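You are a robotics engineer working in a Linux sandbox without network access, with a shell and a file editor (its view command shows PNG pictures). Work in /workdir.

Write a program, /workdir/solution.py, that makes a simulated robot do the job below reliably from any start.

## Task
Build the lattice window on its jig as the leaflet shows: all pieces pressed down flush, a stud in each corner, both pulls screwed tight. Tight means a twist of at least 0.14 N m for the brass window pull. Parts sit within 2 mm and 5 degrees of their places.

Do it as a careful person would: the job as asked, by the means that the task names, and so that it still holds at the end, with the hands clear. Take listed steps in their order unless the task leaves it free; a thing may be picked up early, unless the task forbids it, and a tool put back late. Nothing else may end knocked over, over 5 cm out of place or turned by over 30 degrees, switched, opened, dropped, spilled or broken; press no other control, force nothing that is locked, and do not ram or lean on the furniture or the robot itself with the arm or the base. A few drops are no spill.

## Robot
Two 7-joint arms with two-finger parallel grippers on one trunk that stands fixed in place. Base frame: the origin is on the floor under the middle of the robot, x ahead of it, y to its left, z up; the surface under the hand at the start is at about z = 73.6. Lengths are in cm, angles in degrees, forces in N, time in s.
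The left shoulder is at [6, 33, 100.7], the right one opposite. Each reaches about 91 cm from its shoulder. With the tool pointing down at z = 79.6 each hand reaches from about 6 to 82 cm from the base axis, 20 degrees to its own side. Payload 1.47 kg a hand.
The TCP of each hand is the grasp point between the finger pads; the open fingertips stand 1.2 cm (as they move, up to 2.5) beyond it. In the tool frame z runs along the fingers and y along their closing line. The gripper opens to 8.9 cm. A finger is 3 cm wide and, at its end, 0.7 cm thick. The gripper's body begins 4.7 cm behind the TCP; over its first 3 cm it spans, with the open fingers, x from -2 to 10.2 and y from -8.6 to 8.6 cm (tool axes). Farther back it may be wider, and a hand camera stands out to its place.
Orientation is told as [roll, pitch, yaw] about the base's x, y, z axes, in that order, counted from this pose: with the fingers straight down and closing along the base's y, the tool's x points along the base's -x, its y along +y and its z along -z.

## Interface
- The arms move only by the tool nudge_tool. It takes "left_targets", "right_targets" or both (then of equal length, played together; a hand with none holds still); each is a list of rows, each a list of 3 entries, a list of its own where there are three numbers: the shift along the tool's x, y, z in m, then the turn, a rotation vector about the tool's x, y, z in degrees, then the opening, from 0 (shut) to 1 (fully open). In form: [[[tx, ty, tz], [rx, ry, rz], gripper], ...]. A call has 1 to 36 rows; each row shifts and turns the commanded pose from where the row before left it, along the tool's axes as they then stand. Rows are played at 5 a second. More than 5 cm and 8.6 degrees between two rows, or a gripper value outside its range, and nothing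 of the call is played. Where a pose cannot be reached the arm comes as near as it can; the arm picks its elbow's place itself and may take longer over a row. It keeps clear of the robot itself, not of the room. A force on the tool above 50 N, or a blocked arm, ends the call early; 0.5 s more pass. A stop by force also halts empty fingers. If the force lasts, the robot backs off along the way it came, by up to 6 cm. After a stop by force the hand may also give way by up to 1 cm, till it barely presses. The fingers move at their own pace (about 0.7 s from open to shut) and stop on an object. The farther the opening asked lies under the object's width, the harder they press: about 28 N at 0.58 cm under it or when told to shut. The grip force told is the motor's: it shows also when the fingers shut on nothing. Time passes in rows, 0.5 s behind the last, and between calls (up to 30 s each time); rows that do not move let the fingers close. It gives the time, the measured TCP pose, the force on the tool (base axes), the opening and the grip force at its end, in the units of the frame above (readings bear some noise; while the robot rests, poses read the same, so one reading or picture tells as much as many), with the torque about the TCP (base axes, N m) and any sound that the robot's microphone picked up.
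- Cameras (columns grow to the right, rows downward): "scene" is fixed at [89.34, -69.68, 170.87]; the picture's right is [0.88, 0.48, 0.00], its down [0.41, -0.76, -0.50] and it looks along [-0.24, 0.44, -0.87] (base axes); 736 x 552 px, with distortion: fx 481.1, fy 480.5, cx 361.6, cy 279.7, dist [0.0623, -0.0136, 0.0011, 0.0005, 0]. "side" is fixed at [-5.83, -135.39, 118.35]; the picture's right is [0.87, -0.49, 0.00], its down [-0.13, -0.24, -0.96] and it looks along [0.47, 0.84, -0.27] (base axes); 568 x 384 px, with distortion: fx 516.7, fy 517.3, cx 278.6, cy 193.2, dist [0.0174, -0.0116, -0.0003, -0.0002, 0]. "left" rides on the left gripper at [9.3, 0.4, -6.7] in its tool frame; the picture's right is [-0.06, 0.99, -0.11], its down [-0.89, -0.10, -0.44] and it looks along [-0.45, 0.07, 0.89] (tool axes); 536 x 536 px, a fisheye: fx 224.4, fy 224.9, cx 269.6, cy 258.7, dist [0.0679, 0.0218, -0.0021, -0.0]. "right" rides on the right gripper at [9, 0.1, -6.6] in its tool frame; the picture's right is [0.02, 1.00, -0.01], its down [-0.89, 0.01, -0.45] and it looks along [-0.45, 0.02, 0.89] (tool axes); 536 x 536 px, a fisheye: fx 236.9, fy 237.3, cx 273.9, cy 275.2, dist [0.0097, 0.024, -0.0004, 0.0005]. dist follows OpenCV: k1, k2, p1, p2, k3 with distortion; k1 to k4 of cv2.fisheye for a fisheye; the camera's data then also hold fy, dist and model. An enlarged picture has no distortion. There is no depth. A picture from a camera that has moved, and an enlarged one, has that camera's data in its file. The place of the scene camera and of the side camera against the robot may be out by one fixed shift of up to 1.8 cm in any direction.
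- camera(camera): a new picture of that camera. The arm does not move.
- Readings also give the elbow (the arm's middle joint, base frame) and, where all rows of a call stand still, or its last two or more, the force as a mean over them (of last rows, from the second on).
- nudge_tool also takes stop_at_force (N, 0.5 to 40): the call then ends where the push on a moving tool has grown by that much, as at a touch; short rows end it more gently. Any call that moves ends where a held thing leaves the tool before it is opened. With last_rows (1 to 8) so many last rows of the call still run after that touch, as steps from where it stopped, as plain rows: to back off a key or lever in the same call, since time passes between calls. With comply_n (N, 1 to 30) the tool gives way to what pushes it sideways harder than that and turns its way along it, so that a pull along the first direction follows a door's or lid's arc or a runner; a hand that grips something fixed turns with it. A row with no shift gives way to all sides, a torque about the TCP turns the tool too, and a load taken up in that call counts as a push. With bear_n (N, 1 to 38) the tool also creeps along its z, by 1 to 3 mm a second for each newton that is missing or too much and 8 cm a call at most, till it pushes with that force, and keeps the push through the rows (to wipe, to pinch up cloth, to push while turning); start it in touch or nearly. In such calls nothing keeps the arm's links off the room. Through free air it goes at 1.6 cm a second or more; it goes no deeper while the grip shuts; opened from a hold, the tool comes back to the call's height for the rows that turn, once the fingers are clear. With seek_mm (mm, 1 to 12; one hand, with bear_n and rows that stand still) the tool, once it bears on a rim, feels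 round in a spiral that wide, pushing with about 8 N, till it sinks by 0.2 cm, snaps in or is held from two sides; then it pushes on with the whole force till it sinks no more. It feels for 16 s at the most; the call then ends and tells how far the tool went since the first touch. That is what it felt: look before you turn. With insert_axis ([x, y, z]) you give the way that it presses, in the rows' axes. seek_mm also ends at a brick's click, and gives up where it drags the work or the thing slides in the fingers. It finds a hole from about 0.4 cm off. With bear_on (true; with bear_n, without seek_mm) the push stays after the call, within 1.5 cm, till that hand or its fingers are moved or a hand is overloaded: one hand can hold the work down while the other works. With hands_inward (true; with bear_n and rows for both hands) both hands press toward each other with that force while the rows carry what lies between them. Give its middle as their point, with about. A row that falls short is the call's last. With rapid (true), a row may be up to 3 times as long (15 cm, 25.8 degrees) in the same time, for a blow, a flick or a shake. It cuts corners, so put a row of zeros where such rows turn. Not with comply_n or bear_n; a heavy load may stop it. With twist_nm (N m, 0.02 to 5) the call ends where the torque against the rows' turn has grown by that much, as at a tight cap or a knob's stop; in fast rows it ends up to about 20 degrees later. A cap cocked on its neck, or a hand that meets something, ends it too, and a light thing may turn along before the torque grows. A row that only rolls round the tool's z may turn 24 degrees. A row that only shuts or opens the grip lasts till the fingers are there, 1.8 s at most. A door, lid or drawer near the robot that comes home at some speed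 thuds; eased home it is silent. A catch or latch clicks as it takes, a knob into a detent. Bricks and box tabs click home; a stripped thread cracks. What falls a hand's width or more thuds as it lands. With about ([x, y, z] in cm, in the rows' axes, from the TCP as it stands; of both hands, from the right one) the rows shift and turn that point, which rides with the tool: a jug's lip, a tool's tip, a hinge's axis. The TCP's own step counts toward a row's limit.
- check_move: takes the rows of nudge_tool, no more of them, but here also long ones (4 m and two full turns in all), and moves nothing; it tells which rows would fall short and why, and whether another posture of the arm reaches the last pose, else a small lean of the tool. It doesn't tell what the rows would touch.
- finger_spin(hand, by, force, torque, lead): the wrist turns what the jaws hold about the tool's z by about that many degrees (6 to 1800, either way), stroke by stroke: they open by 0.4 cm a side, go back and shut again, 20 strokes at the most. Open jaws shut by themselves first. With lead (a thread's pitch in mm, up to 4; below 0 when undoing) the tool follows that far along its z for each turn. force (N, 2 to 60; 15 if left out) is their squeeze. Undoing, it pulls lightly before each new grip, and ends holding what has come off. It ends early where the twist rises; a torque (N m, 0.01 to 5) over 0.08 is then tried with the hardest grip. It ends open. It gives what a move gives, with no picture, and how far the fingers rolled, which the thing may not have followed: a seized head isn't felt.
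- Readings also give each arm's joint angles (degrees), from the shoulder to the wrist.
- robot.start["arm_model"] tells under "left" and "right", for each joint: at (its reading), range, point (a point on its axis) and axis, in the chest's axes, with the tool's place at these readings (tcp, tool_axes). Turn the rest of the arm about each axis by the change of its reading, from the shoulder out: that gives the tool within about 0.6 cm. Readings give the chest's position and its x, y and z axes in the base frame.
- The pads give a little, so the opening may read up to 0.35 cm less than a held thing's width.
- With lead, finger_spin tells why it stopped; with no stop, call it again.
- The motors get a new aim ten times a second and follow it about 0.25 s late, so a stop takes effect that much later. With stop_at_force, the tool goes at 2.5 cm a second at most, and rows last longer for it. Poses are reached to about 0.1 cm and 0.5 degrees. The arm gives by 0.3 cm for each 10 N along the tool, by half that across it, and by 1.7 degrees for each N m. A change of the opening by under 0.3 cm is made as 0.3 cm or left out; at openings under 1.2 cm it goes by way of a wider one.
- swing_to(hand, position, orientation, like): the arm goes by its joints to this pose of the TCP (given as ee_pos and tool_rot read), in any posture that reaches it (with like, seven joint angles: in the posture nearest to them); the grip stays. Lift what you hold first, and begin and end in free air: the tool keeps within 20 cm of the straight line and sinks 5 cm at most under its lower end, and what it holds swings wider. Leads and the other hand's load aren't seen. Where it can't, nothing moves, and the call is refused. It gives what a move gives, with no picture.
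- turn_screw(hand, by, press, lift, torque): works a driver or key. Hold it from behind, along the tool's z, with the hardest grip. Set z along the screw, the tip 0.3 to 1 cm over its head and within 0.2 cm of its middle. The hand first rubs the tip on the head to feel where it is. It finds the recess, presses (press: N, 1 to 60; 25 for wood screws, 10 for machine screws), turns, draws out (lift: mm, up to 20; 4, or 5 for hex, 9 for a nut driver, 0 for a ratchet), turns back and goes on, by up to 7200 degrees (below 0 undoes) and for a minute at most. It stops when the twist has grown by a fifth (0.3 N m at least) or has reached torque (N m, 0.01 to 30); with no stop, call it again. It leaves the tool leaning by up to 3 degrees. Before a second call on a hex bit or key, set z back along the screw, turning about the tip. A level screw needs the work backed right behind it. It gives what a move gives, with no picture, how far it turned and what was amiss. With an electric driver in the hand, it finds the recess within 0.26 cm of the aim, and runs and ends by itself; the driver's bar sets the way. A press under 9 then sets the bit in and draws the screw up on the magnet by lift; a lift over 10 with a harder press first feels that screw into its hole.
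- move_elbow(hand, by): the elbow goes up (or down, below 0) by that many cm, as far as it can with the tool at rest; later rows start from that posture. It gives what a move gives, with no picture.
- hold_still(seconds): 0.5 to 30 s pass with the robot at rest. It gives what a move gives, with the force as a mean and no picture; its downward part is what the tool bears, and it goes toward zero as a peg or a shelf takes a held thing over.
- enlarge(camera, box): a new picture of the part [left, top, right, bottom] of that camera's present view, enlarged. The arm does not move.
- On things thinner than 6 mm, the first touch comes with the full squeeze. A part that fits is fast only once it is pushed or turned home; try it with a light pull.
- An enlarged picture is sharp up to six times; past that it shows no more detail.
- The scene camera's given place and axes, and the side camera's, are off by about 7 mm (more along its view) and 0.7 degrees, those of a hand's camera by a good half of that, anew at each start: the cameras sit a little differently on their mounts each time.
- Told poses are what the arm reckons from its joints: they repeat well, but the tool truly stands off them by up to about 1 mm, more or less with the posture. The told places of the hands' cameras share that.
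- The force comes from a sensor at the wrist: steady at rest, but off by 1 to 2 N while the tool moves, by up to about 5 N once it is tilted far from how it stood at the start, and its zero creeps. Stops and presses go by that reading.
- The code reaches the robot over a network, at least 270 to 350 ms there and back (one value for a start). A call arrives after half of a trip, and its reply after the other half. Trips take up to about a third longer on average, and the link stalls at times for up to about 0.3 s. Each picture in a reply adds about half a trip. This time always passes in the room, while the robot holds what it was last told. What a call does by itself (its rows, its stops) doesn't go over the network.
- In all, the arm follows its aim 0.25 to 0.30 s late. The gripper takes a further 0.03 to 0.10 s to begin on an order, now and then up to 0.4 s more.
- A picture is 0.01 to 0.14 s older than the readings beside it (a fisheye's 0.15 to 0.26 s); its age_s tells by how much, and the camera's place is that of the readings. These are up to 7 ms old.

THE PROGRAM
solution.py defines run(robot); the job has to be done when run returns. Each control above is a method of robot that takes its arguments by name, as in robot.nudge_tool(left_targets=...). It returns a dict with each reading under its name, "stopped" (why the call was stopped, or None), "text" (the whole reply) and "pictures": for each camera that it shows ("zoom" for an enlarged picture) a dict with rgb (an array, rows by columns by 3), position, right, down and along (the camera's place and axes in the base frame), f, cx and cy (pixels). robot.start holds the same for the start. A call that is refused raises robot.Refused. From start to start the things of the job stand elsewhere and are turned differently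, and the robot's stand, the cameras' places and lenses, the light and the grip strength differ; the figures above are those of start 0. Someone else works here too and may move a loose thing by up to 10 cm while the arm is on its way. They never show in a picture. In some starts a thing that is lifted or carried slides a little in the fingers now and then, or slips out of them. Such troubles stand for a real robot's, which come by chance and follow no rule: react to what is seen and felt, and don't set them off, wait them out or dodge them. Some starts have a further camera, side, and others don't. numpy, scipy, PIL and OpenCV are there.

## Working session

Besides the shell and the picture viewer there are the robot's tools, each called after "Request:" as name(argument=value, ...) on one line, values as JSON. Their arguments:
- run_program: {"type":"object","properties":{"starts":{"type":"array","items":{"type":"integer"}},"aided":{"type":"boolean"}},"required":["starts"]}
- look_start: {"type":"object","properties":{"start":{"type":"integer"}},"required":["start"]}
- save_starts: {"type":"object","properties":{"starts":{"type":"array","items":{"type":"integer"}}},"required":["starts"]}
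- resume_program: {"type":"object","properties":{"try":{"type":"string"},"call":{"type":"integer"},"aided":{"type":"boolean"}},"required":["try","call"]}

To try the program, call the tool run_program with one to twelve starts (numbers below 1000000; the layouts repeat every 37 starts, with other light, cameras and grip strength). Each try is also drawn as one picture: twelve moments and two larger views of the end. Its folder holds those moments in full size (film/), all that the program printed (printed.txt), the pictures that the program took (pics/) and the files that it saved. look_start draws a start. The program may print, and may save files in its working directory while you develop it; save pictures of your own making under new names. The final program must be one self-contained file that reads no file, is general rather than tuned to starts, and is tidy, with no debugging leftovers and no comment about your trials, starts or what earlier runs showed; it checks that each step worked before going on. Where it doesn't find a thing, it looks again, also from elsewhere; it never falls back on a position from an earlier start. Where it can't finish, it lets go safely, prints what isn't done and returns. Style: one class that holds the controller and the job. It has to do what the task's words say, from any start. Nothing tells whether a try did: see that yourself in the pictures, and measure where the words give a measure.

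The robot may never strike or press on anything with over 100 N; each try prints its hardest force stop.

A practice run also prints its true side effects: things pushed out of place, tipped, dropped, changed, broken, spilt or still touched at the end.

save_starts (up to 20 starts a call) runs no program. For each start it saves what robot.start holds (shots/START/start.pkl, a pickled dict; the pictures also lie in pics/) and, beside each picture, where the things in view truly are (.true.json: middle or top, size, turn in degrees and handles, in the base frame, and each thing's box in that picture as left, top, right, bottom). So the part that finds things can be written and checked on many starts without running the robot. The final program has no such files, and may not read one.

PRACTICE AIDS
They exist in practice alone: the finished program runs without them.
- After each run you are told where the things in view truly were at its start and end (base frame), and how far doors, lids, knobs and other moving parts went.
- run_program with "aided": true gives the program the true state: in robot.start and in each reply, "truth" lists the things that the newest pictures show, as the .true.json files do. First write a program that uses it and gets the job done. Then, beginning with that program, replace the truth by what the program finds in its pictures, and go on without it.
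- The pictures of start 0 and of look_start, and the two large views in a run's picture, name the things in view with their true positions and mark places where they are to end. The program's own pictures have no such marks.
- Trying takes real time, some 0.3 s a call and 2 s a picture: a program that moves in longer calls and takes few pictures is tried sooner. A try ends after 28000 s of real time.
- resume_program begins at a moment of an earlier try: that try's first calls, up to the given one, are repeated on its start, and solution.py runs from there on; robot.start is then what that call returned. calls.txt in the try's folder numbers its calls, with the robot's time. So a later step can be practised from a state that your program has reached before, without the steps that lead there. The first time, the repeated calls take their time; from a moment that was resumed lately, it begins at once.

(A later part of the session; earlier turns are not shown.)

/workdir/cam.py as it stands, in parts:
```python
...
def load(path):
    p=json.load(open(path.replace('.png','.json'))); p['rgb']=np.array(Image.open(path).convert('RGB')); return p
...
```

```bash
cd /workdir && cat src/h_small.py src/i_job.py src/b_models.py
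```

```text
    # ------------------------------------------------------------ the studs and pulls

    def turned_grasps(self, thing):
        """The ways in which either hand can take a stud or pull by its head, as it lies."""
        shape, obstacles, grasps = thing.shape, self.obstacles(thing), []
        for spin, pitch in itertools.product(range(0, 360, 15), range(-180, 180, 5)):
            frame = thing.pose @ tool_pose(shape.head * Z, spin, pitch)
            lean = angle_between(frame[:3, 2], -Z)
            if lean > 63 or abs(frame[2, 1]) > 0.25:
                continue
            strains = {hand: self.strain(hand, frame @ shift(0, 0, -2)) for hand in HANDS}
            for side, depth in shape.grips if min(strains.values()) < np.inf else ():
                hold = tool_pose(shape.head * Z, 0, pitch) @ shift(-side, 0, depth - 2.5)
                pose = thing.pose @ turn(spin * Z) @ hold
                opening, play = self.best_opening(pose, shape.width + 0.1, obstacles)
                cost = 0.03 * lean + 6 * abs(frame[2, 1]) + self.head_cost(side, depth, play)
                grasps += [Record(hand=hand, hold=turn(spin * Z) @ hold, plain_hold=hold, width=shape.width,
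                                  opening=opening, cost=cost + strain + self.swing_cost(hand, pose))
                           for hand, strain in strains.items() if play > 0.04 and strain < np.inf]
        best = {}
        for grasp in sorted(grasps, key=lambda grasp: grasp.cost):
            best.setdefault((grasp.hand, grasp.plain_hold.tobytes()), grasp)
        return list(best.values())

    def swing_cost(self, hand, pose):
        """A small cost for turning the camera away from pointing outwards."""
        return 0.004 * abs(heading(-apply(inverse(pose), self.shoulder(hand))))

    def askew_grasps(self, thing):
        """Grasps at any angle to a lying stud or pull, good only for laying it down elsewhere."""
        obstacles, grasps = self.obstacles(thing), []
        points = corners_of(thing.shape, thing.pose)
        for yaw, pitch, (side, depth) in itertools.product(range(0, 360, 10), (0, 20), thing.shape.grips):
            pose = tool_pose(head_of(thing), yaw, pitch) @ shift(-side, 0, depth - 2.5)
            x, y, z = apply(inverse(pose), points).T
            between = y[(np.abs(x) < 1.7) & (z < 2.6)]
            pose, width = pose @ shift(0, (between.max() + between.min()) / 2, 0), np.ptp(between)
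            opening, play = self.best_opening(pose, round(width, 1), obstacles)
            hold = inverse(thing.pose) @ pose
            cost = 0.03 * pitch + width + self.head_cost(side, depth, play)
            grasps += [Record(hand=hand, hold=hold, plain_hold=hold, width=width, opening=opening,
                              cost=cost + self.strain(hand, pose) + self.swing_cost(hand, pose))
                       for hand in HANDS if play > 0.04]
        return sorted(grasps, key=lambda grasp: grasp.cost)

    def head_cost(self, side, depth, play):
        """A cost for taking a head near the edge of the pads, or with little room."""
        return 0.8 * abs(side) + 3 * max(0, 0.6 - depth) + 40 * max(0, 0.45 - play) ** 2 + self.whim()

    def turned_plan(self, thing, grasps, targets):
        """The best grasp and target for a stud or pull; the fingers may stop it short of a seat."""
        obstacles, best = self.obstacles(thing), Record(cost=np.inf)
        seats = [(target, target.pose @ turn(spin * Z)) for target in targets for spin in target.spins]
        for grasp, (target, seat) in itertools.product(grasps, seats):
            if grasp.cost + target.cost >= best.cost:
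                continue
            pose = seat @ grasp.plain_hold
            short = max(0, target.surface + 0.17 - apply(pose, 2.5 * Z)[2] + 1.5 * abs(pose[2, 0]))
            pose, lean = raised(pose, short), np.degrees(np.arccos(np.clip(-pose[2, 2], -1, 1)))
            if short > target.leeway or lean > 63:
                continue
            cost = (grasp.cost + target.cost + 0.03 * lean + 2 * short
                    + self.strain(grasp.hand, pose) + self.swing_cost(grasp.hand, pose))
            if cost < best.cost:
                opening, play = self.best_opening(raised(pose, 0.2), round(grasp.width, 1) + 0.1, obstacles)
                cost += 40 * max(0, 0.35 - play) ** 2 + self.whim()
                if cost < best.cost and play > 0.2:
                    best = Record(cost=cost, grasp=grasp, target=target, seat=raised(seat, short),
                                  short=short, opening=opening)
        return best

    def window_holes(self, shape):
        return [hole(shape, self.jig @ place, 0, place) for place in self.free(shape)]

    def rack_holes(self, thing):
        """The rack's empty holes; none for a thing that is in one already."""
        tops = [apply(rack.pose, top) for rack in self.loose(RACK) for top in RACK_HOLES]
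        if any(norm(apply(thing.pose, thing.shape.pin * Z) - top) < 0.7 for top in tops):
            return []
        heads = [head_of(other) for other in self.others(thing) if other.shape.turned]
        return [hole(thing.shape, shift(*top - thing.shape.pin * Z), 5 + 0.04 * abs(top[1]))
                for top in tops if all(norm(head - top - Z) > 2.3 for head in heads)]

    def beds(self, thing):
        """Free spots to lay a stud or pull on its side, such that a leaning hand can take it up."""
        shape, obstacles, spots = thing.shape, self.obstacles(thing), []
        leaning = tool_pose(shape.head * Z, 0, -35) @ shift(0.9, 0, -2.4)
        for x, y in itertools.product(range(-9, 4, 3), range(-42, 43, 3)):
            spot = apply(self.jig, [x, y, 0 if abs(y) < 17 else -BOARD])
            if gap_to(obstacles, spot + lathe((0, 0.3), (1.5, 0.3), (3, 0.3))) > 0.25:
                for yaw in range(0, 360, 30):
                    pose = axis_pose(shape, spot + 1.3 * Z, turn(yaw * Z)[:3, 0]) @ leaning
                    cost = min(self.strain(hand, pose) + 3 * self.swing_cost(hand, pose) for hand in HANDS)
                    if cost < 4 and gap_to(obstacles, apply(pose, hand_points(4.0))) > 0.5:
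                        spots.append((cost + 0.04 * abs(y) + self.whim(), yaw, *spot))
        beds = []
        for (cost, yaw, *spot), tilt in itertools.product(sorted(spots)[:40], (90, 106)):
            pose = turn(yaw * Z) @ turn(tilt * Y) @ shift(0, 0, -shape.head)
            pose = shift(*spot) @ raised(pose, -corners_of(shape, pose)[:, 2].min())
            beds.append(Record(pose=pose, place=None, surface=spot[2], leeway=0.55, spins=(0, 180),
                               cost=12 + cost + 0.02 * tilt, mouth=None))
        return beds

    def next_move(self, thing, goals):
        """A move into one of the goals, else to the rack, else onto its side for a better grasp."""
        grasps = self.turned_grasps(thing)
        plan = self.turned_plan(thing, grasps, goals + self.rack_holes(thing))
        if plan.cost > 16:
            grasps += self.askew_grasps(thing) if abs(thing.pose[2, 2]) < 0.6 else []
            plan = min(plan, self.turned_plan(thing, grasps, self.beds(thing)), key=lambda plan: plan.cost)
        return plan

    def skirt(self, hand, goal):
        """Carries a small part round the window, whose cells it could not be fetched out of."""
        start, end = apply(inverse(self.jig), [self.aim[hand][:3, 3], goal[:3, 3]])[:, :2]
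        corners = [np.array([-14.5, side * 18.5]) for side in (1, -1)]
        beside = np.array([end[0], np.sign(end[1]) * 18.5])
        routes = [[*way, *last] for count in range(3) for way in itertools.permutations(corners, count)
                  for last in ([], [beside])]

        def length(route):
            legs = list(zip([start] + route, route + [end]))
            crossed = sum((np.abs(np.linspace(a, b, 40)) < [9, 12.5]).all(1).any() for a, b in legs)
            return sum(norm(b - a) + 1 for a, b in legs) + 100 * crossed

        for point in min(routes, key=length):
            via = shift(*self.jig[:3, :2] @ (point - end)) @ goal
            via[2, 3] = self.table + 9
            if self.stretch(hand, via) < 64:
                self.travel(hand, via, step=3.0)

    def set_turned(self, thing, plan):
        """Carries a held stud or pull to its target and lets go; puts it back if it won't go in."""
        hand, hold, shape, target = plan.grasp.hand, plan.grasp.plain_hold, thing.shape, plan.target
        seat, depth = plan.seat, shape.pin - plan.short
        if target.place is not None:
            self.skirt(hand, seat @ hold)
        if self.travel(hand, raised(seat @ hold, depth + 2.2), step=3.0) or not self.holds(plan.grasp):
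            return False
        if target.mouth is not None:
            view = self.look(hand, target.mouth + 1.5 * Z, 80)
            hold = fit_held_turned(view, shape, hold)
            hidden = grown(silhouette(view, shape.solids, view.tool @ inverse(hold)), 4)
            mouth = find_hole(view, target.mouth, hidden)
            if mouth is not None:
                seat = shift(*mouth - target.mouth) @ seat
        goal = seat @ hold
        self.settle(hand, raised(goal, depth + 0.5))
        threaded = shape is PULL and target.place is not None
        if not (threaded and self.dip(hand, raised(goal, depth - 0.16))):
            self.line(hand, goal, 0.2, rest=1, stop_at_force=4)
            log("  lowered", (self.tool(hand) - goal)[:3, 3], "of", depth, self.reading[hand + "_contact_force"])
            if target.mouth is not None and self.seek(hand, goal, min(0.55, depth - 0.2)) > depth - 0.2:
                self.put_back(hand, thing.pose @ plan.grasp.hold, plan.grasp.opening)
                return False
        held = self.holds(plan.grasp)
        self.release(hand, plan.opening)
        thing.pose = raised(seat, -plan.short)
        return held

    def dip(self, hand, pose):
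        """Dips the tip of a held pull into its hole; tells whether it met nothing.

        It is best dropped from there: its thread catches with a jerk, which
        a firm grip would pass on to the window.
        """
        idle = self.force(hand)
        stopped = self.line(hand, pose, 0.17, rest=3, stop_at_force=4)
        log("  DIP", (self.tool(hand) - pose)[:3, 3], self.force(hand) - idle, bool(stopped))
        return not stopped and norm(self.force(hand) - idle) < 1.3

    def put_back(self, hand, pose, opening):
        """Sets what a hand holds down where it came from."""
        log("PUT BACK")
        self.skirt(hand, pose)
        self.travel(hand, raised(pose, 2.5))
        self.line(hand, pose, 0.2, stop_at_force=4)
        self.release(hand, opening)

    def move_turned(self, thing, plan):
        """Carries out a move of a stud or pull; tells whether it worked."""
        log("move", thing.shape.name, plan.cost, "from", head_of(thing), thing.pose[:3, 2], "to", plan.seat[:3, 3], plan.seat[:3, 2], plan.short, plan.opening)
        moved = self.take(thing, plan.grasp) and self.set_turned(thing, plan)
        if moved and plan.target.place is not None:
            return self.fasten(thing, plan.target.place)
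        return moved and self.inspect(thing) or self.forget(thing)

    def fasten(self, thing, place):
        """Presses a stud home or screws a pull tight; tells whether it then is at its proper height."""
        thing.place, thing.pose = place, self.jig @ place
        if thing.shape is PULL and not self.screw(thing):
            return self.forget(thing)
        return not abs(self.press(thing, thing.shape.height * Z) + 0.08) > FLUSH or self.forget(thing)

    def add_turned(self, shape):
        """Moves one loose stud or pull on towards a hole in the window.

        A pull that already stands in its hole may have taken the thread, and is not lifted.
        """
        for thing, place in itertools.product(self.loose(shape), self.free(shape)):
            x, y, z = apply(inverse(self.jig @ place), head_of(thing)) - shape.head * Z
            if np.hypot(x, y) < 0.4 and z < (0.65 if shape is PULL else 0.2) and thing.pose[2, 2] > 0.96:
                log("LODGED", shape.name, x, y, z)
                return self.fasten(thing, place)
        moves = [(thing, self.next_move(thing, self.window_holes(shape))) for thing in self.loose(shape)]
        thing, plan = min(moves, key=lambda move: move[1].cost)
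        if plan.cost == np.inf:
            self.drag(thing)
            return self.forget(thing)
        return self.move_turned(thing, plan)

    def clearing_move(self):
        """A move of a stud or pull that stands on the jig or touches a loose piece, if there is one."""
        pieces = [part for thing in self.loose(*PIECES) for part in prisms_of(thing)]
        for thing in self.loose(PULL) + self.loose(STUD) if pieces else ():
            touching = gap_to(np.array(pieces), corners_of(thing.shape, thing.pose)) < 0.2
            if self.on_jig(thing) or touching and abs(thing.pose[2, 2]) > 0.3:
                plan = self.next_move(thing, [])
                if plan.cost < (np.inf if self.on_jig(thing) else 22):
                    return thing, plan
        return None

    # ------------------------------------------------------------ screwing a pull in

    def strokes(self, thing):
        """The hand that screws a pull in, its pose at the start of a stroke and the stroke's angle."""
        options = []
        for hand, pitch, span in itertools.product(HANDS, (0, 10, 18, 26), (180, 90, 45)):
            hold = tool_pose((PULL.head + 0.15) * Z, 0, pitch) @ shift(0, 0, -1.8)
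            for first in range(0, 360, 10):
                poses = [shift(*thing.pose[:3, 3]) @ turn(angle * Z) @ hold
                         for angle in np.linspace(first, first - span, 7)]
                cost = max(self.strain(hand, pose) for pose in poses) + 0.05 * pitch + 60 / span
                options.append((cost + 0.2 * (hand != self.active), hand, poses[0], span))
        return min(options, key=operator.itemgetter(0))[1:]

    def twist(self, hand, point):
        """The torque (N m) on a hand about the upright through a point."""
        lever = (self.tool(hand)[:3, 3] - point) / 100
        return self.reading[hand + "_wrist_torque"][2] + np.cross(lever, self.force(hand))[2]

    def stroke(self, hand, start, axis, angle, span):
        """Turns a gripped pull on from an angle, slowly once it binds; gives the angle reached."""
        twist, idle = 0.0, self.twist(hand, axis)
        if all(abs(self.grip(hand, 0.0) - PULL.width) > 0.5 for _ in range(2)):
            return None
        while twist < TIGHT + 0.05 and angle < span:
            if twist < 0.06:
                angles = np.linspace(angle, span, int(span - angle) // 3 + 2)[1:]
                if not self.play(hand, [spun(start, axis, -at) for at in angles], twist_nm=0.08):
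                    return span
                angle = norm(turn_of(inverse(start) @ self.tool(hand)))
            angle += 2
            self.play(hand, [spun(start, axis, -angle)] * 3)
            twist = self.twist(hand, axis) - idle
        return angle

    def screw(self, thing):
        """Turns a pull in, stroke by stroke; tells whether it is tight.

        The sensor's zero drifts as the wrist turns, so the twist that counts
        is the one that vanishes when the fingers open.
        """
        hand, start, span = self.strokes(thing)
        axis = thing.pose[:3, 3].copy()
        log("screw", hand, angle_between(start[:3, 2], -Z), span)
        self.use(hand)
        self.opening[hand] = 3.7
        if self.travel(hand, raised(start, 2.5)) or self.line(hand, start, 0.4, rest=2, stop_at_force=6):
            return False
        angle = total = twist = 0.0
        while twist < TIGHT and total < 6 * 360:
            angle = self.stroke(hand, start, axis, angle, span)
            if angle is None:
                break
            gripped = self.twist(hand, axis)
            self.grip(hand, 3.7)
            twist = gripped - self.twist(hand, axis)
            log("  stroke", total + angle, twist) if abs(twist) > 0.06 or angle < span else None
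            back = 45 * (angle // 45) * (twist < TIGHT)
            self.play(hand, [spun(start, axis, min(at, back) - angle) for at in np.arange(0, back + 8, 7.5)])
            self.realign(hand)
            angle, total = angle - back, total + back
        self.release(hand, 3.7)
        print(f"A pull was turned up to a twist of {twist:.2f} N m.")
        return twist >= TIGHT

    # ------------------------------------------------------------ the whole job

    def let_go(self):
        """Lowers whatever a hand still holds until it rests on something, and opens."""
        for hand in HANDS:
            if self.opening[hand] == 0 and self.reading[hand + "_width"] > 0.4:
                drop = self.table + 2.5 - self.aim[hand][2, 3]
                self.line(hand, raised(self.aim[hand], drop), 0.4, stop_at_force=4)
                self.release(hand, self.reading[hand + "_width"] + 1.2)

    def advance(self):
        """Makes one move in the first step that isn't done; tells whether it worked."""
        shape = next(shape for shape, _ in STEPS if self.free(shape))
        move = self.clearing_move()
        if move:
            return self.move_turned(*move)
        if not self.loose(shape):
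            return False
        done = self.add_turned(shape) if shape.turned else self.add_piece(shape)
        return done and self.window_whole()

    def window_whole(self):
        """Looks whether every part that has been built in is in its place."""
        view = self.look_down(self.active, self.jig[0, 3] - 4, self.jig[1, 3], 27)
        return all(still_there([view], thing, self.others(thing)) for thing in self.built())

    def build_on(self):
        """Brings the window one part further; after a move that fails it looks at everything again."""
        count, self.setbacks = len(self.built()), 0
        for _ in range(24):
            try:
                done = self.advance()
            except self.robot.Refused as refusal:
                print("A move was refused:", refusal)
                done = False
            if not done:
                self.let_go()
                if self.setbacks == MOST_SETBACKS:
                    break
                self.setbacks += 1
                log("SETBACK", self.setbacks)
                print(f"A move for part {count + 1} failed; looking at everything again.")
                self.survey()
            if len(self.built()) > count:
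                return True
        return False

    def build(self):
        """Goes through the leaflet's steps in their order, as far as they can be done."""
        for hand in HANDS:
            self.park(hand)
        if not self.locate_jig():
            print("The jig was not found.")
            return
        self.survey()
        while any(self.free(shape) for shape, _ in STEPS) and self.build_on():
            pass

    def finish(self):
        """Lets go, takes the hands clear and reports."""
        self.let_go()
        for hand in HANDS:
            self.park(hand)
            self.grip(hand, FULL_OPENING)
        left = [f"{len(self.free(shape))} x {shape.name}" for shape, _ in STEPS if self.free(shape)]
        print("Not built in: " + ", ".join(left) + "." if left else "The window is built.")


def run(robot):
    builder = WindowBuilder(robot)
    try:
        builder.build()
    except robot.Refused as refusal:
        print("A move was refused:", refusal)
    finally:
        builder.finish()
# ---------------------------------------------------------------- the kit

HEIGHT = 1.8                                   # of every wooden piece
BOARD = 1.2                                    # the jig's board above the table
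FLUSH = 0.25                                   # the most that a seated part may feel proud
TIGHT = 0.22                                   # N m, well over the 0.14 that a pull needs
MOST_SETBACKS = 9                              # for one part, before the robot gives up
LONG_TEETH = (-11.0, -6.6, -2.2, 2.2, 6.6, 11.0)
SHORT_TEETH = (-6.9, -2.3, 2.3, 6.9)
RACK_HOLES = [(x, 0.0, 2.2) for x in (-12.5, -7.5, -2.5, 2.5, 7.5, 12.5)]


def wooden(name, length, width, height, solids, teeth=()):
    """A wooden shape: origin under its middle, x along it, z up as it is built in."""
    return Record(name=name, length=length, width=width, height=height, solids=solids,
                  teeth=teeth, turned=False, material="warm", spacing=0.4)


def piece(name, length, width):
    """A half-lapped piece; the long ones have their teeth on top, the short ones below."""
    teeth, back, crest = (LONG_TEETH, 0, HEIGHT) if length > 25 else (SHORT_TEETH, HEIGHT, 0)
    half, sides = (teeth[1] - teeth[0]) / 2 - 0.62, (-width / 2, width / 2)
    shoulder = crest + 0.2 * np.sign(back - crest)
    solids = [box((-length / 2, length / 2), sides, (back, HEIGHT / 2))]
    solids += [np.vstack([box((x - half, x + half), sides, (HEIGHT / 2, shoulder)),
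                          box((x - half + 0.2, x + half - 0.2), sides, (crest,))]) for x in teeth]
    return wooden(name, length, width, HEIGHT, solids, teeth)


def turned(name, material, width, pin, head, depths, *sections):
    """A stud or pull: origin at the tip of its pin, z towards its head."""
    return Record(name=name, material=material, width=width, pin=pin, head=head,
                  grips=list(itertools.product((0, -0.9, 0.9), depths)),
                  height=sections[-1][-1][1], solids=[lathe(*rings) for rings in sections],
                  turned=True, spacing=0.2)


def corners_of(shape, pose):
    return apply(pose, np.vstack(shape.solids))


def guide(xs, ys, bevelled_xs, bevelled_ys):
    """The bevelled top of one of the jig's white guides."""
    return np.vstack([box(xs, ys, (0.5,)), box(bevelled_xs, bevelled_ys, (0.8,))])


LONG_FRAME = piece("long frame piece", 30, 2.4)
LONG_BAR = piece("long lattice bar", 30, 1.2)
SHORT_FRAME = piece("short frame piece", 22, 2.4)
SHORT_BAR = piece("short lattice bar", 22, 1.2)
PIECES = (LONG_FRAME, LONG_BAR, SHORT_FRAME, SHORT_BAR)
RACK = wooden("rack", 29, 3.6, 2.2, [box((-14.5, 14.5), (-1.8, 1.8), (0, 2.2))])
STUD = turned("stud", "dark", 1.6, 1.5, 2.0, (0.6, 0.33, 0.08),
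              [(0.22, 0), (0.39, 0.3), (0.39, 1.5)],
              [(0.79, 1.5), (0.79, 2.45), (0.58, 2.8), (0.2, 2.95)])
PULL = turned("pull", "warm", 2.5, 0.8, 2.35, (0.75, 0.3),
              [(0.22, 0), (0.3, 0.1), (0.3, 0.8)], [(1.1, 0.8), (1.1, 1.0)],
              [(0.5, 1.0), (0.5, 1.6)], [(1.02, 1.6), (1.26, 1.85), (1.26, 2.85), (1.02, 3.1)])

MOUTHS = [Record(solids=[lathe((radius, 0))], material="dark", spacing=0.1) for radius in (0.31, 0.4, 0.47)]
LEAFLET = [np.vstack([box((0.4,), (-21, 21), (0.6,)), box((17,), (-21, 21), (27,))])]

# The jig's frame: origin on the middle of its board, x along the short pieces.
QUARTER = [guide((0.62, 3.98), (10, 12), (0.92, 3.68), (10.3, 11.7)),
           guide((5.22, 8.58), (10, 12), (5.52, 8.28), (10.3, 11.7)),
           guide((11.02, 12.02), (8, 14), (11.32, 11.72), (8.3, 13.7))]
END_GUIDE = guide((-11, 11), (15.02, 16.02), (-10.7, 10.7), (15.32, 15.72))
GUIDES = Record(solids=[solid * [a, b, 1] for solid in QUARTER for a in (1, -1) for b in (1, -1)]
                + [END_GUIDE, END_GUIDE * [1, -1, 1]], material="white", spacing=0.4)

# The leaflet's steps in their order: a shape and its places in the jig's frame.
STEPS = [
    (LONG_FRAME, [shift(x, 0, 0) @ turn(90 * Z) for x in (9.8, -9.8)]),
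    (LONG_BAR, [shift(x, 0, 0) @ turn(90 * Z) for x in (4.6, 0, -4.6)]),
    (SHORT_FRAME, [shift(0, y, 0) for y in (-13.8, 13.8)]),
    (SHORT_BAR, [shift(0, y, 0) for y in (-8.8, -4.4, 0, 4.4, 8.8)]),
    (STUD, [shift(x, y, HEIGHT - STUD.pin) for x in (9.8, -9.8) for y in (-13.8, 13.8)]),
    (PULL, [shift(0, y, HEIGHT - PULL.pin) for y in (-13.8, 13.8)]),
]


# ---------------------------------------------------------------- the hand

HANDS = {"right": -1, "left": 1}
DOWN = np.diag([-1.0, 1, -1, 1])
FULL_OPENING = 8.9


def tip_depth(opening):
    """How far the fingertips stand beyond the TCP."""
    return float(np.interp(opening, [0, 1.2, 2.4, 4, 6, 8.9], [2.41, 2.5, 2.5, 2.38, 2.1, 1.2]))


def tool_pose(position, yaw, pitch=0.0):
    """Fingers down; a positive pitch leans the wrist away from the camera's side."""
    return shift(*position) @ turn(yaw * Z) @ turn(pitch * Y) @ DOWN


def hand_solids(opening):
    """The fingers, their links and the gripper's body, in the tool's frame."""
    pad, tip = opening / 2, tip_depth(opening)
    finger = [box((-1.5, 1.5), (pad, pad + 0.7), (tip - 1.1, tip)),
              box((-1.5, 1.5), (pad, pad + 1.25), (tip - 4.3, tip - 1.1)),
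              np.vstack([box((-1.5, 1.5), (pad, pad + 1.5), (tip - 4.3,)),
                         box((-1.0, 1.0), (pad, 6.3 + 0.26 * opening), (-6.5, tip - 7.4))])]
    body = np.vstack([box((-2.2, 2.2), (-5.4, 5.4), (-4.5,)), box((-3.3, 3.3), (-6, 6), (-13,))])
    return [solid * [1, side, 1] for solid in finger for side in (1, -1)] + [body]
```

```bash
cd /workdir && ls runs | tail -15; grep -n "" runs/040_start50/printed.txt | sed -n 1,90p | cut -c1-220
```

```text
035_start18
036_start18
037_start18
038_start41
039_start41
040_start18
040_start37
040_start38
040_start39
040_start40
040_start41
040_start44
040_start45
040_start49
040_start50
1:[16] jig [68.96 -0.65 74.74] 4.9 0.99
2:[36] touch 74.9 75.05
3:[38] calibrated right [69.23 -0.85 75.04] 4.78 [ 0.03  0.02 -0.26] [0.54 0.26 0.15] 0.97
4:[63] touch 75.05 75.0
5:[64] calibrated left [69.2  -0.74 75.  ] 5.16 [-0.4   0.66 -0.19] [0.02 0.01 0.01] 0.97
6:[95] leaflet 0.39 88.51 5.51 -4.5
7:[114] inspect pull [72.56  8.17  3.6 ] [0. 0. 1.] 0.94 views 17
8:[124] inspect pull [53.22  5.23  1.35] [-0.99 -0.16 -0.01] 0.93 views 20
9:[129]   realign [-0.2  -0.03  0.16]
10:[136] inspect stud [46.52 -2.87  2.01] [0. 0. 1.] 0.95 views 23
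11:[145] inspect stud [55.   10.84  1.98] [0. 0. 1.] 0.9 views 26
12:[154] inspect stud [48.34 16.4   2.02] [0. 0. 1.] 0.96 views 29
13:[168] inspect stud [ 50.48 -19.73   0.81] [ 0.03  0.   -1.  ] 0.31 views 32
14:[177] inspect stud [57.02 -9.3   1.07] [-0.16  0.97 -0.17] 0.55 views 35
15:[194] inspect stud [100.19  26.85   1.46] [0.92 0.24 0.3 ] 0.32 views 38
16:[194] survey missing [('stud', 1)] views 7
17:[228] leaflet 0.39 88.51 5.51 -4.5
18:[228]   wood long frame piece [61.61 50.09 73.81] 22.26 [0.36]
19:[246] inspect pull [53.24  5.23  1.32] [-0.99 -0.16 -0.  ] 0.93 views 51
20:[260] inspect stud [ 51.34 -25.58   0.75] [ 0.21 -0.98 -0.03] 0.93 views 54
21:[260] survey missing [] views 41
22:[260] move pull 5.35 from [72.56  8.17 77.35] [0. 0. 1.] to [51.64  0.17 75.32] [0. 0. 1.] 0 4.2
23:[260] take pull left [ 0.06 -0.02  1.6 ] 5 4.2
24:[282]   closed  2.65 [-0.01  0.03 -0.05]
25:[287]   in hand [-0.1   0.    0.04] [ 0.01  1.86 -0.  ] 0.57
26:[287]   hole [ 0.   -0.02 -0.  ] 1.0 view 59
27:[293]   lowered [-0.02  0.06 -0.04] of 0.8 [0.0, -0.1, -0.6]
28:[304] inspect pull [51.6   0.08  3.84] [0. 0. 1.] 0.96 views 60
29:[304] plan long frame piece 0.26 [-9.8  0.   0. ] 0
30:[304] take long frame piece left [-2.2   0.    0.45] 0 4.0
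31:[319]   closed  2.39 [-0.01  0.03 -0.01]
32:[325]   in hand [0.04 0.   0.  ] [-0.    0.    0.63] 0.98
33:[325]   jig seen [ 0.05 -0.01  0.01] [-0.02  0.03 -0.09] 1.0
34:[331]   lowered left 0.0 [-0.02 -0.04] [-0.6, 0.5, 0.8] None
35:[351] plan long frame piece 2.94 [9.79 0.   0.15] 7
36:[351] take long frame piece left [-6.6   0.    1.15] 28 4.0
37:[365]   closed  2.39 [ 0.03  0.02 -0.07]
38:[372]   in hand [0.04 0.   0.  ] [-0.   -0.   -0.18] 0.97
39:[372]   jig seen [-0.   -0.01  0.03] [ 0.01  0.03 -0.01] 0.78
40:[378]   lowered left -0.06 [0.04 0.02] [0.0, 0.1, -0.3] None
41:[403] plan long lattice bar 0.57 [0. 0. 0.] 0
42:[403] take long lattice bar right [2.2  0.   0.45] 0 2.8
43:[418]   closed  1.2 [-0.01 -0.01 -0.01]
44:[424]   in hand [-0.05  0.    0.  ] [-0.    0.   -0.19] 1.0
45:[424]   jig seen [ 0.02  0.02 -0.  ] [ 0.08 -0.03  0.01] 0.8
46:[432]   lowered left -0.01 [-0.01  0.04] [0.2, 1.3, 1.3] None
47:[453] plan long lattice bar 0.26 [-4.6  0.   0. ] 0
48:[453] take long lattice bar right [-2.2   0.    0.45] 0 2.8
49:[468]   closed  1.2 [-0.02  0.04 -0.04]
50:[475]   in hand [ 0.12 -0.    0.  ] [ 0.   -0.   -0.16] 1.0
51:[475]   jig seen [ 0.05  0.03 -0.  ] [0.07 0.   0.06] 0.86
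52:[484]   lowered left 0.24 [-0.    0.01] [-1.3, 0.0, 1.3] None
53:[504] plan long lattice bar 1.39 [4.6 0.  0. ] 0
54:[504] take long lattice bar left [-2.2   0.    1.15] 28 2.8
55:[524]   closed  1.2 [-0.05  0.01  0.04]
56:[531]   in hand [0.03 0.   0.  ] [-0.   -0.    0.08] 0.97
57:[531]   jig seen [-0.01 -0.01  0.03] [ 0.01  0.06 -0.02] 0.82
58:[539]   lowered left 0.96 [ 0.06 -0.01] [-0.6, 0.2, 0.8] None
59:[541]   in hand [ 0.08  0.   -0.  ] [-0.   0.   0.3] 1.0
60:[541]   jig seen [-0.01 -0.03  0.02] [ 0.02  0.08 -0.03] 0.8
61:[546]   lowered left 0.94 [ 0.05 -0.04] [-0.3, 0.2, 0.4] None
62:[548]   in hand [ 0.19  0.   -0.  ] [-0.    0.   -0.14] 1.0
63:[548]   jig seen [ 0.03 -0.02  0.01] [ 0.03  0.07 -0.01] 0.79
64:[556]   lowered left 0.94 [0.09 0.04] [-0.1, 0.1, 0.5] None
65:[574]   realign [-0.17  0.18 -0.04]
66:[578]   press right [  4.6 -11.5   1.8] pitch 10.0 proud 0.64 [-0.1, 0.4, 0.4] None
67:[580]   press right [  4.6 -11.5   1.8] pitch 10.0 proud 0.7 [-1.1, 0.3, 2.0] None
68:[588]   press right [ 4.6 11.5  1.8] pitch 30.0 proud 0.11 [-0.1, 0.9, 0.5] None
69:[591]   STOP the pose is out of reach [74.31 11.12  4.82] [-1.45 -0.12 -3.06]
70:[591]   press right [ 4.6 11.5  1.8] pitch 30.0 proud -1.07 [7.1, -1.2, 22.2] None
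71:[592]   STOP the pose is out of reach [74.2  11.08  5.13] [0.11 0.04 1.69]
72:[596]   STOP the pose is out of reach [ 74.84 -11.4    6.37] [0.72 0.02 1.09]
73:[598]   press right [  4.6 -11.5   1.8] pitch 10.0 proud 0.68 [-0.1, 0.6, 0.0] None
74:[601]   STOP stopped in row 12 (right hand): the force on the tool passed its limit at 61 N (the readin [ 76.33 -11.38   4.59] [-0.77  0.   -3.  ]
75:[601]   press right [  4.6 -11.5   1.8] pitch 10.0 proud -1.11 [-2.5, 0.3, 2.9] None
76:[602] SETBACK 1
77:A move for part 5 failed; looking at everything again.
78:[608]   realign [-0.08 -0.02 -0.25]
79:[638] leaflet 0.39 88.78 5.6 -4.5
80:[638]   wood long lattice bar [76.01 66.58 73.8 ] 4.72 [0.02]
81:[638]   wood long lattice bar [73.03  0.23 73.83] 88.04 [0.27]
82:[638]   wood long lattice bar [75.85 66.13 74.47] 4.9 [0.01 0.01 0.01 0.   0.   0.01 0.   0.01]
83:[638]   wood long lattice bar [71.72 -0.66 76.22] 88.05 [0.76 0.96 0.72 0.72 0.71 0.49 0.51 0.59]
84:[652] inspect piece long lattice bar [72.61 -0.69 76.28] [0.32 0.8  0.25 0.32 0.98 0.58 0.66 0.53 0.53 0.39 0.51 0.71] -> 1 [-0.    1.    0.06] view 94
85:[652] survey missing [] views 84
86:[652] plan long lattice bar 3.09 [4.6  0.   0.07] 7
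87:[652] take long lattice bar left [ 6.6  -0.75  0.9 ] 4 2.9
88:[668]   closed  1.79 [-0.1   0.01  0.02]
89:[670]   in hand [ 0.  0. -0.] [-0.    0.    0.05] 0.98
90:[685]   handed right None [1.2, [-0.2, 0.9, -0.3], 1.79, [-0.1, -0.2, 0.0]]
```

```bash
cd /workdir && cat devhooks.py build.sh; ls runs/040_start50; grep -n "" runs/040_start50/calls.txt | awk -F'[ :]+' '{print}' | sed -n 1,3p | cut -c1-200; grep -nE " (52[0-9]|53[0-9]|54[0-9]|55[0-9]|56[0-9])\.[0-9]" runs/040_start50/calls.txt | cut -c1-160 | head -50; cat x_go.py
```

```text
import pickle as _pk, os as _os
np.set_printoptions(precision=2, suppress=True, linewidth=200, legacy="1.25")
_B = []
_V = []
def log(*a):
    print("[%.0f]" % (_B[0].reading["clock"] if _B else 0), *[round(x, 2) if isinstance(x, float) else x for x in a])
def keep(b, view):
    if not _B: _B.append(b)
    _V.append(dict(pose=view.pose, told=view.told, tool=view.tool, clear=np.packbits(view.clear), clock=b.reading["clock"], f=view.lens["f"], cx=view.lens["cx"],
                   jig=b.jig, table=b.table, things=[(t.shape.name, t.pose, t.place is not None) for t in b.things], err=dict(b.mount_error), leaflet=b.leaflet))
    view.index = len(_V) - 1
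_run = run
def run(robot):
    try:
        _run(robot)
    finally:
        _pk.dump(_V, open("views.pkl", "wb"))
    print(" " * 2450 + ".") if len(_V) > 30 else None
def checkpoint(b, name):
    d = {k: v for k, v in b.__dict__.items() if k not in ("robot", "reading", "lens", "things")}
    d["things"] = [(t.shape.name, t.pose, t.place, getattr(t, "rough", None)) for t in b.things]
    _pk.dump(d, open("ck_%s.pkl" % name, "wb")); log("CHECKPOINT", name, b.reading["clock"])
def restore(robot):
    import base64
    b = WindowBuilder(robot); d = _pk.loads(base64.b64decode(_CK)); _B.append(b)
    S = {s.name: (s, p) for s, p in STEPS + [(RACK, [])]}
    d["things"] = [Record(shape=S[n][0], pose=p, rough=r, place=None if q is None else [x for x in S[n][1] if np.allclose(x, q, atol=0.5)][0]) for n, p, q, r in d["things"]]
    b.__dict__.update(d); return b
#!/bin/bash
# usage: build.sh [extra-main.py [checkpoint.pkl]]  (dev build with logging)
cd /workdir; cat src/*.py $1 devhooks.py > solution.py
[ -n "$2" ] && echo "_CK='$(base64 -w0 $2)'" >> solution.py
python3 -m py_compile solution.py
calls.txt
film
film.png
pics
printed.txt
solution.py
views.pkl
1:1 0.2 s camera
2:2 0.7 s camera
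3:3 6.7 s nudge_tool
277:277 521.8 s nudge_tool
278:278 523.5 s nudge_tool
279:279 525.5 s nudge_tool
280:280 531.1 s nudge_tool
281:281 531.4 s camera
282:282 532.9 s nudge_tool
283:283 534.3 s nudge_tool
284:284 535.3 s nudge_tool
285:285 536.8 s nudge_tool
286:286 539.1 s nudge_tool
287:287 540.7 s nudge_tool
288:288 541.0 s camera
289:289 542.3 s nudge_tool
290:290 543.7 s nudge_tool
291:291 546.3 s nudge_tool
292:292 548.0 s nudge_tool
293:293 548.3 s camera
294:294 549.7 s nudge_tool
295:295 551.1 s nudge_tool
296:296 552.1 s nudge_tool
297:297 553.5 s nudge_tool
298:298 555.9 s nudge_tool
299:299 557.4 s nudge_tool
300:300 559.0 s nudge_tool
301:301 561.2 s nudge_tool
302:302 563.8 s nudge_tool
303:303 565.3 s nudge_tool
304:304 569.9 s nudge_tool


def run(robot):
    b = restore(robot)
    for shape, places in STEPS[:4]:
        if not all(b.build_in(shape) for _ in b.free(shape)): break
    b.finish()
```

```bash
cd /workdir && grep -h "lowered left" runs/0{22,25,26,40}_*/printed.txt | awk '{print $4}' | sort -g | awk '{a[NR]=$1} END{print NR; for(i=NR-25;i<=NR;i++) printf "%s ", a[i]; print ""}'; grep -B4 -E "lowered left (0\.[3-9]|[1-9])" runs/0{22,25,26,40}_*/printed.txt | grep -E "lowered|take" | cut -c1-170 | head -60
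```

```text
407
0.57 0.58 0.58 0.59 0.59 0.61 0.61 0.63 0.64 0.64 0.65 0.65 0.69 0.69 0.7 0.71 0.72 0.72 0.73 0.74 0.79 0.82 0.94 0.94 0.96 0.96 
runs/022_start4/printed.txt-[576] take long lattice bar right (-2.2, 0, 0, 1.35, 0.5) 2.3
runs/022_start4/printed.txt:[606]   lowered left 0.59 [-0.   -0.02] [-0.4, 0.3, 0.0] None
runs/022_start4/printed.txt-[623] take long lattice bar left (2.2, 0, 10, 1.35, 0.5) 2.8
runs/022_start4/printed.txt:[656]   lowered left 0.65 [ 0.05 -0.1 ] [-0.6, 1.1, 0.9] None
runs/022_start4/printed.txt:[911]   lowered left 0.96 [-0.37 -0.12] [5.9, 5.1, 6.6] None
runs/022_start5/printed.txt-[405] take long lattice bar right (-2.2, 0, 0, 1.35, 0.5) 2.8
runs/022_start5/printed.txt:[441]   lowered left 0.5 [-0.01  0.08] [-0.5, 0.1, 0.2] None
runs/022_start5/printed.txt-[457] take long lattice bar right (2.2, 0, 0, 1.35, 0.33) 1.9
runs/022_start5/printed.txt:[488]   lowered left 0.63 [-0.01  0.02] [-0.3, 0.2, 0.8] None
runs/022_start5/printed.txt:[495]   lowered left 0.69 [0.   0.01] [0.3, 0.2, 0.5] None
runs/025_start11/printed.txt-[326] take long frame piece right (-2.2, 180, 10, 1.35, 0.45) 3.5
runs/025_start11/printed.txt:[361]   lowered left 0.5 [-0.   -0.01] [-0.3, -0.1, -0.5] None
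runs/025_start11/printed.txt-[469] take long lattice bar right (-2.2, 0, 0, 1.35, 0.42) 2.3
runs/025_start11/printed.txt:[506]   lowered left 0.49 [ 0.02 -0.02] [-0.3, -0.3, -0.3] None
runs/025_start12/printed.txt-[382] take long lattice bar left (-2.2, 180, 0, 1.35, 0.5) 2.8
runs/025_start12/printed.txt:[412]   lowered left 0.57 [ 0.02 -0.04] [-0.6, 0.2, 0.4] None
runs/025_start13/printed.txt-[228] take long frame piece left (-2.2, 180, 0, 1.35, 0.5) 4.0
runs/025_start13/printed.txt:[256]   lowered left 0.48 [ 0.03 -0.08] [-0.5, 0.7, 0.3] None
runs/025_start13/printed.txt-[329] take long lattice bar right (2.2, 0, 0, 1.35, 0.5) 2.8
runs/025_start13/printed.txt:[362]   lowered left 0.56 [0.01 0.02] [-0.6, 0.0, 0.1] None
runs/025_start13/printed.txt-[380] take long lattice bar right (-2.2, 180, 0, 1.35, 0.5) 2.8
runs/025_start13/printed.txt:[408]   lowered left 0.3 [-0.04 -0.01] [-0.3, -0.4, -0.4] None
runs/025_start13/printed.txt:[462]   lowered left 0.53 [0.08 0.04] [-0.5, 0.5, 0.7] None
runs/025_start13/printed.txt-[547] take long lattice bar left (6.6, 0, 28, 1.35, 0.5) 2.8
runs/025_start13/printed.txt:[585]   lowered left 0.44 [ 0.02 -0.05] [0.0, -0.1, 0.8] None
runs/025_start3/printed.txt-[370] take long lattice bar right (-2.2, 180, 0, 1.35, 0.5) 2.8
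runs/025_start3/printed.txt:[399]   lowered left 0.65 [0.01 0.07] [-0.2, 1.0, 0.4] None
runs/025_start3/printed.txt-[479] take long lattice bar right (11.0, 0, 0, 1.35, 0.5) 2.8
runs/025_start3/printed.txt:[506]   lowered left 0.52 [0.04 0.08] [-0.3, 0.4, 0.1] None
runs/025_start7/printed.txt-[316] take long lattice bar left (2.2, 0, 0, 1.35, 0.5) 2.8
runs/025_start7/printed.txt:[344]   lowered left 0.57 [ 0.03 -0.02] [-0.9, -0.2, 0.7] None
runs/025_start7/printed.txt-[360] take long lattice bar right (2.2, 0, 0, 1.35, 0.44) 2.3
runs/025_start7/printed.txt:[393]   lowered left 0.51 [0.   0.03] [-1.3, 0.5, 0.9] None
runs/025_start7/printed.txt-[411] take long lattice bar left (2.2, 0, 19, 1.35, 0.5) 2.8
runs/025_start7/printed.txt:[447]   lowered left 0.64 [ 0.02 -0.04] [-0.5, 0.6, 0.7] None
runs/025_start7/printed.txt:[455]   lowered left 0.4 [-0.01  0.  ] [-0.3, -0.4, 0.4] None
runs/025_start8/printed.txt-[499] take long lattice bar right (11.0, 0, 28, 1.35, 0.5) 2.8
runs/025_start8/printed.txt:[530]   lowered left 0.43 [0.03 0.07] [-0.4, 0.7, 0.2] None
runs/025_start9/printed.txt-[222] take long frame piece right (-2.2, 180, 0, 1.35, 0.5) 4.0
runs/025_start9/printed.txt:[262]   lowered left 0.73 [0.08 0.02] [-0.1, -0.2, 1.9] None
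runs/025_start9/printed.txt:[272]   lowered left 0.79 [ 0.05 -0.01] [0.7, 0.3, 0.3] None
runs/025_start9/printed.txt:[280]   lowered left 0.82 [0.07 0.05] [0.4, 0.4, 0.5] None
runs/026_start14/printed.txt:[577]   lowered left 0.41 [0.04 0.09] [-0.1, 1.6, 0.8] None
runs/026_start15/printed.txt:[328]   lowered left 0.36 [-0.01  0.04] [0.0, -0.2, -0.3] None
runs/026_start15/printed.txt-[586] take long lattice bar right (-2.2, 180, 0, 1.35, 0.5) 2.8
runs/026_start15/printed.txt:[620]   lowered left 0.32 [-0.01 -0.01] [0.3, -0.1, 0.4] None
runs/026_start16/printed.txt-[272] take long frame piece left (-2.2, 180, 0, 1.35, 0.5) 4.0
runs/026_start16/printed.txt:[306]   lowered left 0.47 [ 0.01 -0.  ] [-0.3, 0.2, -0.8] None
runs/026_start16/printed.txt-[323] take long frame piece left (-11.0, 180, 0, 1.35, 0.5) 4.0
runs/026_start16/printed.txt:[350]   lowered left 0.32 [-0.02 -0.07] [-1.8, -0.2, 3.9] None
runs/026_start16/printed.txt:[568]   lowered left 0.52 [ 0.02 -0.02] [0.0, 0.0, -0.6] None
runs/026_start17/printed.txt-[227] take long frame piece right (6.6, 0, 19, 1.35, 0.44) 3.5
runs/026_start17/printed.txt:[265]   lowered left 0.64 [0.   0.02] [-1.0, 0.1, 0.4] None
runs/026_start17/printed.txt:[273]   lowered left 0.59 [0.01 0.01] [-0.4, -0.4, -0.3] None
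runs/026_start18/printed.txt:[407]   lowered left 0.52 [0.02 0.07] [-0.9, 2.6, 0.8] None
runs/026_start19/printed.txt-[323] take long lattice bar left (-2.2, 180, 0, 1.35, 0.5) 2.8
runs/026_start19/printed.txt:[354]   lowered left 0.33 [ 0.06 -0.08] [-1.8, -1.5, 6.6] None
runs/026_start19/printed.txt-[371] take long lattice bar right (2.2, 0, 0, 1.35, 0.5) 2.8
runs/026_start19/printed.txt:[406]   lowered left 0.61 [0.01 0.02] [0.0, 0.5, 0.4] None
runs/026_start19/printed.txt:[414]   lowered left 0.7 [0.06 0.02] [-0.1, 0.7, 0.9] None
```

```bash
cd /workdir && cp solution.py sol_040_dev.py && cat > solution.py <<'E'
import numpy as np
def run(robot):
    r = robot.camera(camera="scene")
    for t in r["truth"]:
        if "long" in t["name"] or "jig" in t["name"]:
            print(t)
    print(r.get("left_ee_pos"), r.get("left_tool_rot"), robot.start.get("left_ee_pos"), robot.start.get("left_tool_rot"))
E
python3 - <<'E'
import pickle, numpy as np
np.set_printoptions(precision=2, suppress=True)
V=pickle.load(open('runs/040_start50/views.pkl','rb'))
for i,v in enumerate(V):
    if 505<v['clock']<560:
        print(i, v['clock'], v['tool'][:3,3], v['jig'][:3,3], [(n,p[:3,3]) for n,p,b in v['things'] if 'long' in n])
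E
```

```text
79 510.7 [58.74 48.12 83.45] [69.2  -0.74 75.  ] [('long frame piece', array([78.96,  0.14, 75.  ])), ('long lattice bar', array([64.62, -1.16, 75.  ])), ('long lattice bar', array([69.2 , -0.74, 75.  ])), ('long frame piece', array([59.44, -1.62, 75.  ])), ('long lattice bar', array([61.83, 49.51, 73.82]))]
80 519.1 [58.74 48.18 79.4 ] [69.2  -0.74 75.  ] [('long frame piece', array([78.96,  0.14, 75.  ])), ('long lattice bar', array([64.62, -1.16, 75.  ])), ('long lattice bar', array([69.2 , -0.74, 75.  ])), ('long frame piece', array([59.44, -1.62, 75.  ])), ('long lattice bar', array([61.88, 49.53, 73.82]))]
81 531.1 [73.45  3.03 81.86] [69.2  -0.74 75.  ] [('long frame piece', array([78.96,  0.14, 75.  ])), ('long lattice bar', array([64.62, -1.16, 75.  ])), ('long lattice bar', array([69.2 , -0.74, 75.  ])), ('long frame piece', array([59.44, -1.62, 75.  ])), ('long lattice bar', array([61.88, 49.53, 73.82]))]
82 540.7 [73.41  2.93 80.96] [69.2  -0.74 75.  ] [('long frame piece', array([78.96,  0.14, 75.  ])), ('long lattice bar', array([64.62, -1.16, 75.  ])), ('long lattice bar', array([69.2 , -0.74, 75.  ])), ('long frame piece', array([59.44, -1.62, 75.  ])), ('long lattice bar', array([73.76, -0.32, 78.49]))]
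83 548.0 [73.5   2.96 81.  ] [69.2  -0.74 75.  ] [('long frame piece', array([78.96,  0.14, 75.  ])), ('long lattice bar', array([64.62, -1.16, 75.  ])), ('long lattice bar', array([69.2 , -0.74, 75.  ])), ('long frame piece', array([59.44, -1.62, 75.  ])), ('long lattice bar', array([73.72, -0.42, 77.59]))]
```

Request:
resume_program(try="040_start50", call=285, aided=true)

```text
start 50: the program ran to its end; ended at 537 s after 1 calls; force stops 0; side effects: lw long is still touched; picture: runs/041_start50/film.png
truly, at the start (base frame, cm): long frame piece middle [66.4, 35.4, 74.7], turned 2.0 degrees; long frame piece middle [60.8, 22.8, 74.7], turned 5.0 degrees; long lattice bar middle [73.5, -47.0, 74.7], turned -171.0 degrees; long lattice bar middle [72.7, -32.4, 74.7], turned 175.0 degrees; long lattice bar middle [61.9, 49.5, 74.7], turned 22.0 degrees; short frame piece middle [63.7, -56.4, 74.7], turned -23.0 degrees; short frame piece middle [58.9, 29.6, 74.7], turned -3.0 degrees; short lattice bar middle [67.4, -26.5, 74.7], turned 3.0 degrees; short lattice bar middle [66.3, -36.4, 74.7], turned -5.0 degrees; short lattice bar middle [78.2, -41.0, 74.7], turned -1.0 degrees; short lattice bar middle [66.4, 17.6, 74.7], turned 11.0 degrees; short lattice bar middle [67.9, -19.7, 74.7], turned -177.0 degrees; iron corner stud middle [46.6, -2.9, 75.3], turned -34.0 degrees; iron corner stud middle [55.0, 10.8, 75.3], turned 98.0 degrees; iron corner stud middle [48.4, 16.4, 75.3], turned 93.0 degrees; iron corner stud middle [50.2, -20.2, 75.3], turned -16.0 degrees
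truly, at the end (base frame, cm): long frame piece middle [78.9, 0.0, 75.9], turned -85.0 degrees; long frame piece middle [59.4, -1.7, 75.9], turned -85.0 degrees; long lattice bar middle [64.6, -1.2, 75.9], turned -85.0 degrees; long lattice bar middle [69.2, -0.8, 75.9], turned -85.0 degrees; long lattice bar middle [73.8, -0.8, 77.0], turned -85.0 degrees; short frame piece middle [63.7, -56.4, 74.7], turned -23.0 degrees; short frame piece middle [58.9, 29.6, 74.7], turned -3.0 degrees; short lattice bar middle [67.4, -26.5, 74.7], turned 3.0 degrees; short lattice bar middle [66.3, -36.4, 74.7], turned -5.0 degrees; short lattice bar middle [78.2, -41.0, 74.7], turned -1.0 degrees; short lattice bar middle [66.4, 17.6, 74.7], turned 11.0 degrees; short lattice bar middle [67.9, -19.7, 74.7], turned -177.0 degrees; iron corner stud middle [46.6, -2.9, 75.3], turned -34.0 degrees; iron corner stud middle [55.0, 10.8, 75.3], turned 98.0 degrees; iron corner stud middle [48.4, 16.4, 75.3], turned 93.0 degrees; iron corner stud middle [51.2, -25.0, 74.6], turned 11.0 degrees
{'name': 'long frame piece', 'centre': [78.9, 0.0, 75.9], 'size': [30.0, 2.4, 1.8], 'yaw': -85.0, 'tilt': 0, 'foot_top_z': [75.0, 76.8]}
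{'name': 'long frame piece', 'centre': [59.4, -1.7, 75.9], 'size': [30.0, 2.4, 1.8], 'yaw': -85.0, 'tilt': 0, 'foot_top_z': [75.0, 76.8]}
{'name': 'long lattice bar', 'centre': [64.6, -1.2, 75.9], 'size': [30.0, 1.2, 1.8], 'yaw': -85.0, 'tilt': 0, 'foot_top_z': [75.0, 76.8]}
{'name': 'long lattice bar', 'centre': [69.2, -0.8, 75.9], 'size': [30.0, 1.2, 1.8], 'yaw': -85.0, 'tilt': 0, 'foot_top_z': [75.0, 76.8]}
{'name': 'long lattice bar', 'centre': [73.8, -0.8, 77.0], 'size': [30.0, 1.2, 1.8], 'yaw': -85.0, 'tilt': 4, 'foot_top_z': [75.0, 79.0]}
None None [73.49, 3.02, 79.95] [0.0, 28.0, 95.2]
```

```bash
cd /workdir && grep -E "press (left|right)" runs/0{19,22,25,26,40}_*/printed.txt | grep -E " 1\.8 ?\]" | awk '{for(i=1;i<=NF;i++) if($i=="proud" && ($(i+1)>0.15 || $(i+1)<-0.15)) print}' | sed 's/printed.txt//; s/runs.//' | cut -c1-130 | head -70; echo; grep -E "press (left|right)" runs/0{19,22,25,26,40}_*/printed.txt | grep -E " 1\.8 ?\]" | wc -l
```

```text
025_start13/:[478]   press left [  4.6 -11.5   1.8] pitch 38.0 proud 0.63 [0.1, 0.3, 1.5] None
025_start13/:[481]   press left [  4.6 -11.5   1.8] pitch 38.0 proud 0.62 [-8.7, 5.1, 25.1] None
025_start13/:[495]   press left [  4.6 -11.5   1.8] pitch 38.0 proud 0.62 [-0.4, -0.1, 1.5] None
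025_start13/:[498]   press left [  4.6 -11.5   1.8] pitch 38.0 proud 0.61 [-7.0, 3.5, 24.0] None
025_start9/:[289]   press right [ 9.8 11.5  1.8] pitch 30.0 proud 1.2 [0.2, -0.9, 1.6] None
025_start9/:[291]   press right [ 9.8 11.5  1.8] pitch 30.0 proud 1.04 [-10.2, -5.9, 28.3] None
025_start9/:[298]   press right [  9.8 -11.5   1.8] pitch 10.0 proud 0.5 [0.3, -0.1, -0.2] None
025_start9/:[300]   press right [  9.8 -11.5   1.8] pitch 10.0 proud 0.45 [-8.8, -2.5, 23.7] None
025_start9/:[307]   press right [ 9.8 11.5  1.8] pitch 30.0 proud 1.22 [1.2, -0.4, 1.3] None
025_start9/:[310]   press right [ 9.8 11.5  1.8] pitch 30.0 proud 1.05 [-9.4, -4.0, 29.0] None
025_start9/:[318]   press right [  9.8 -11.5   1.8] pitch 10.0 proud -1.52 [-0.3, -0.6, 0.9] None
040_start50/:[578]   press right [  4.6 -11.5   1.8] pitch 10.0 proud 0.64 [-0.1, 0.4, 0.4] None
040_start50/:[580]   press right [  4.6 -11.5   1.8] pitch 10.0 proud 0.7 [-1.1, 0.3, 2.0] None
040_start50/:[591]   press right [ 4.6 11.5  1.8] pitch 30.0 proud -1.07 [7.1, -1.2, 22.2] None
040_start50/:[598]   press right [  4.6 -11.5   1.8] pitch 10.0 proud 0.68 [-0.1, 0.6, 0.0] None
040_start50/:[601]   press right [  4.6 -11.5   1.8] pitch 10.0 proud -1.11 [-2.5, 0.3, 2.9] None

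23
```

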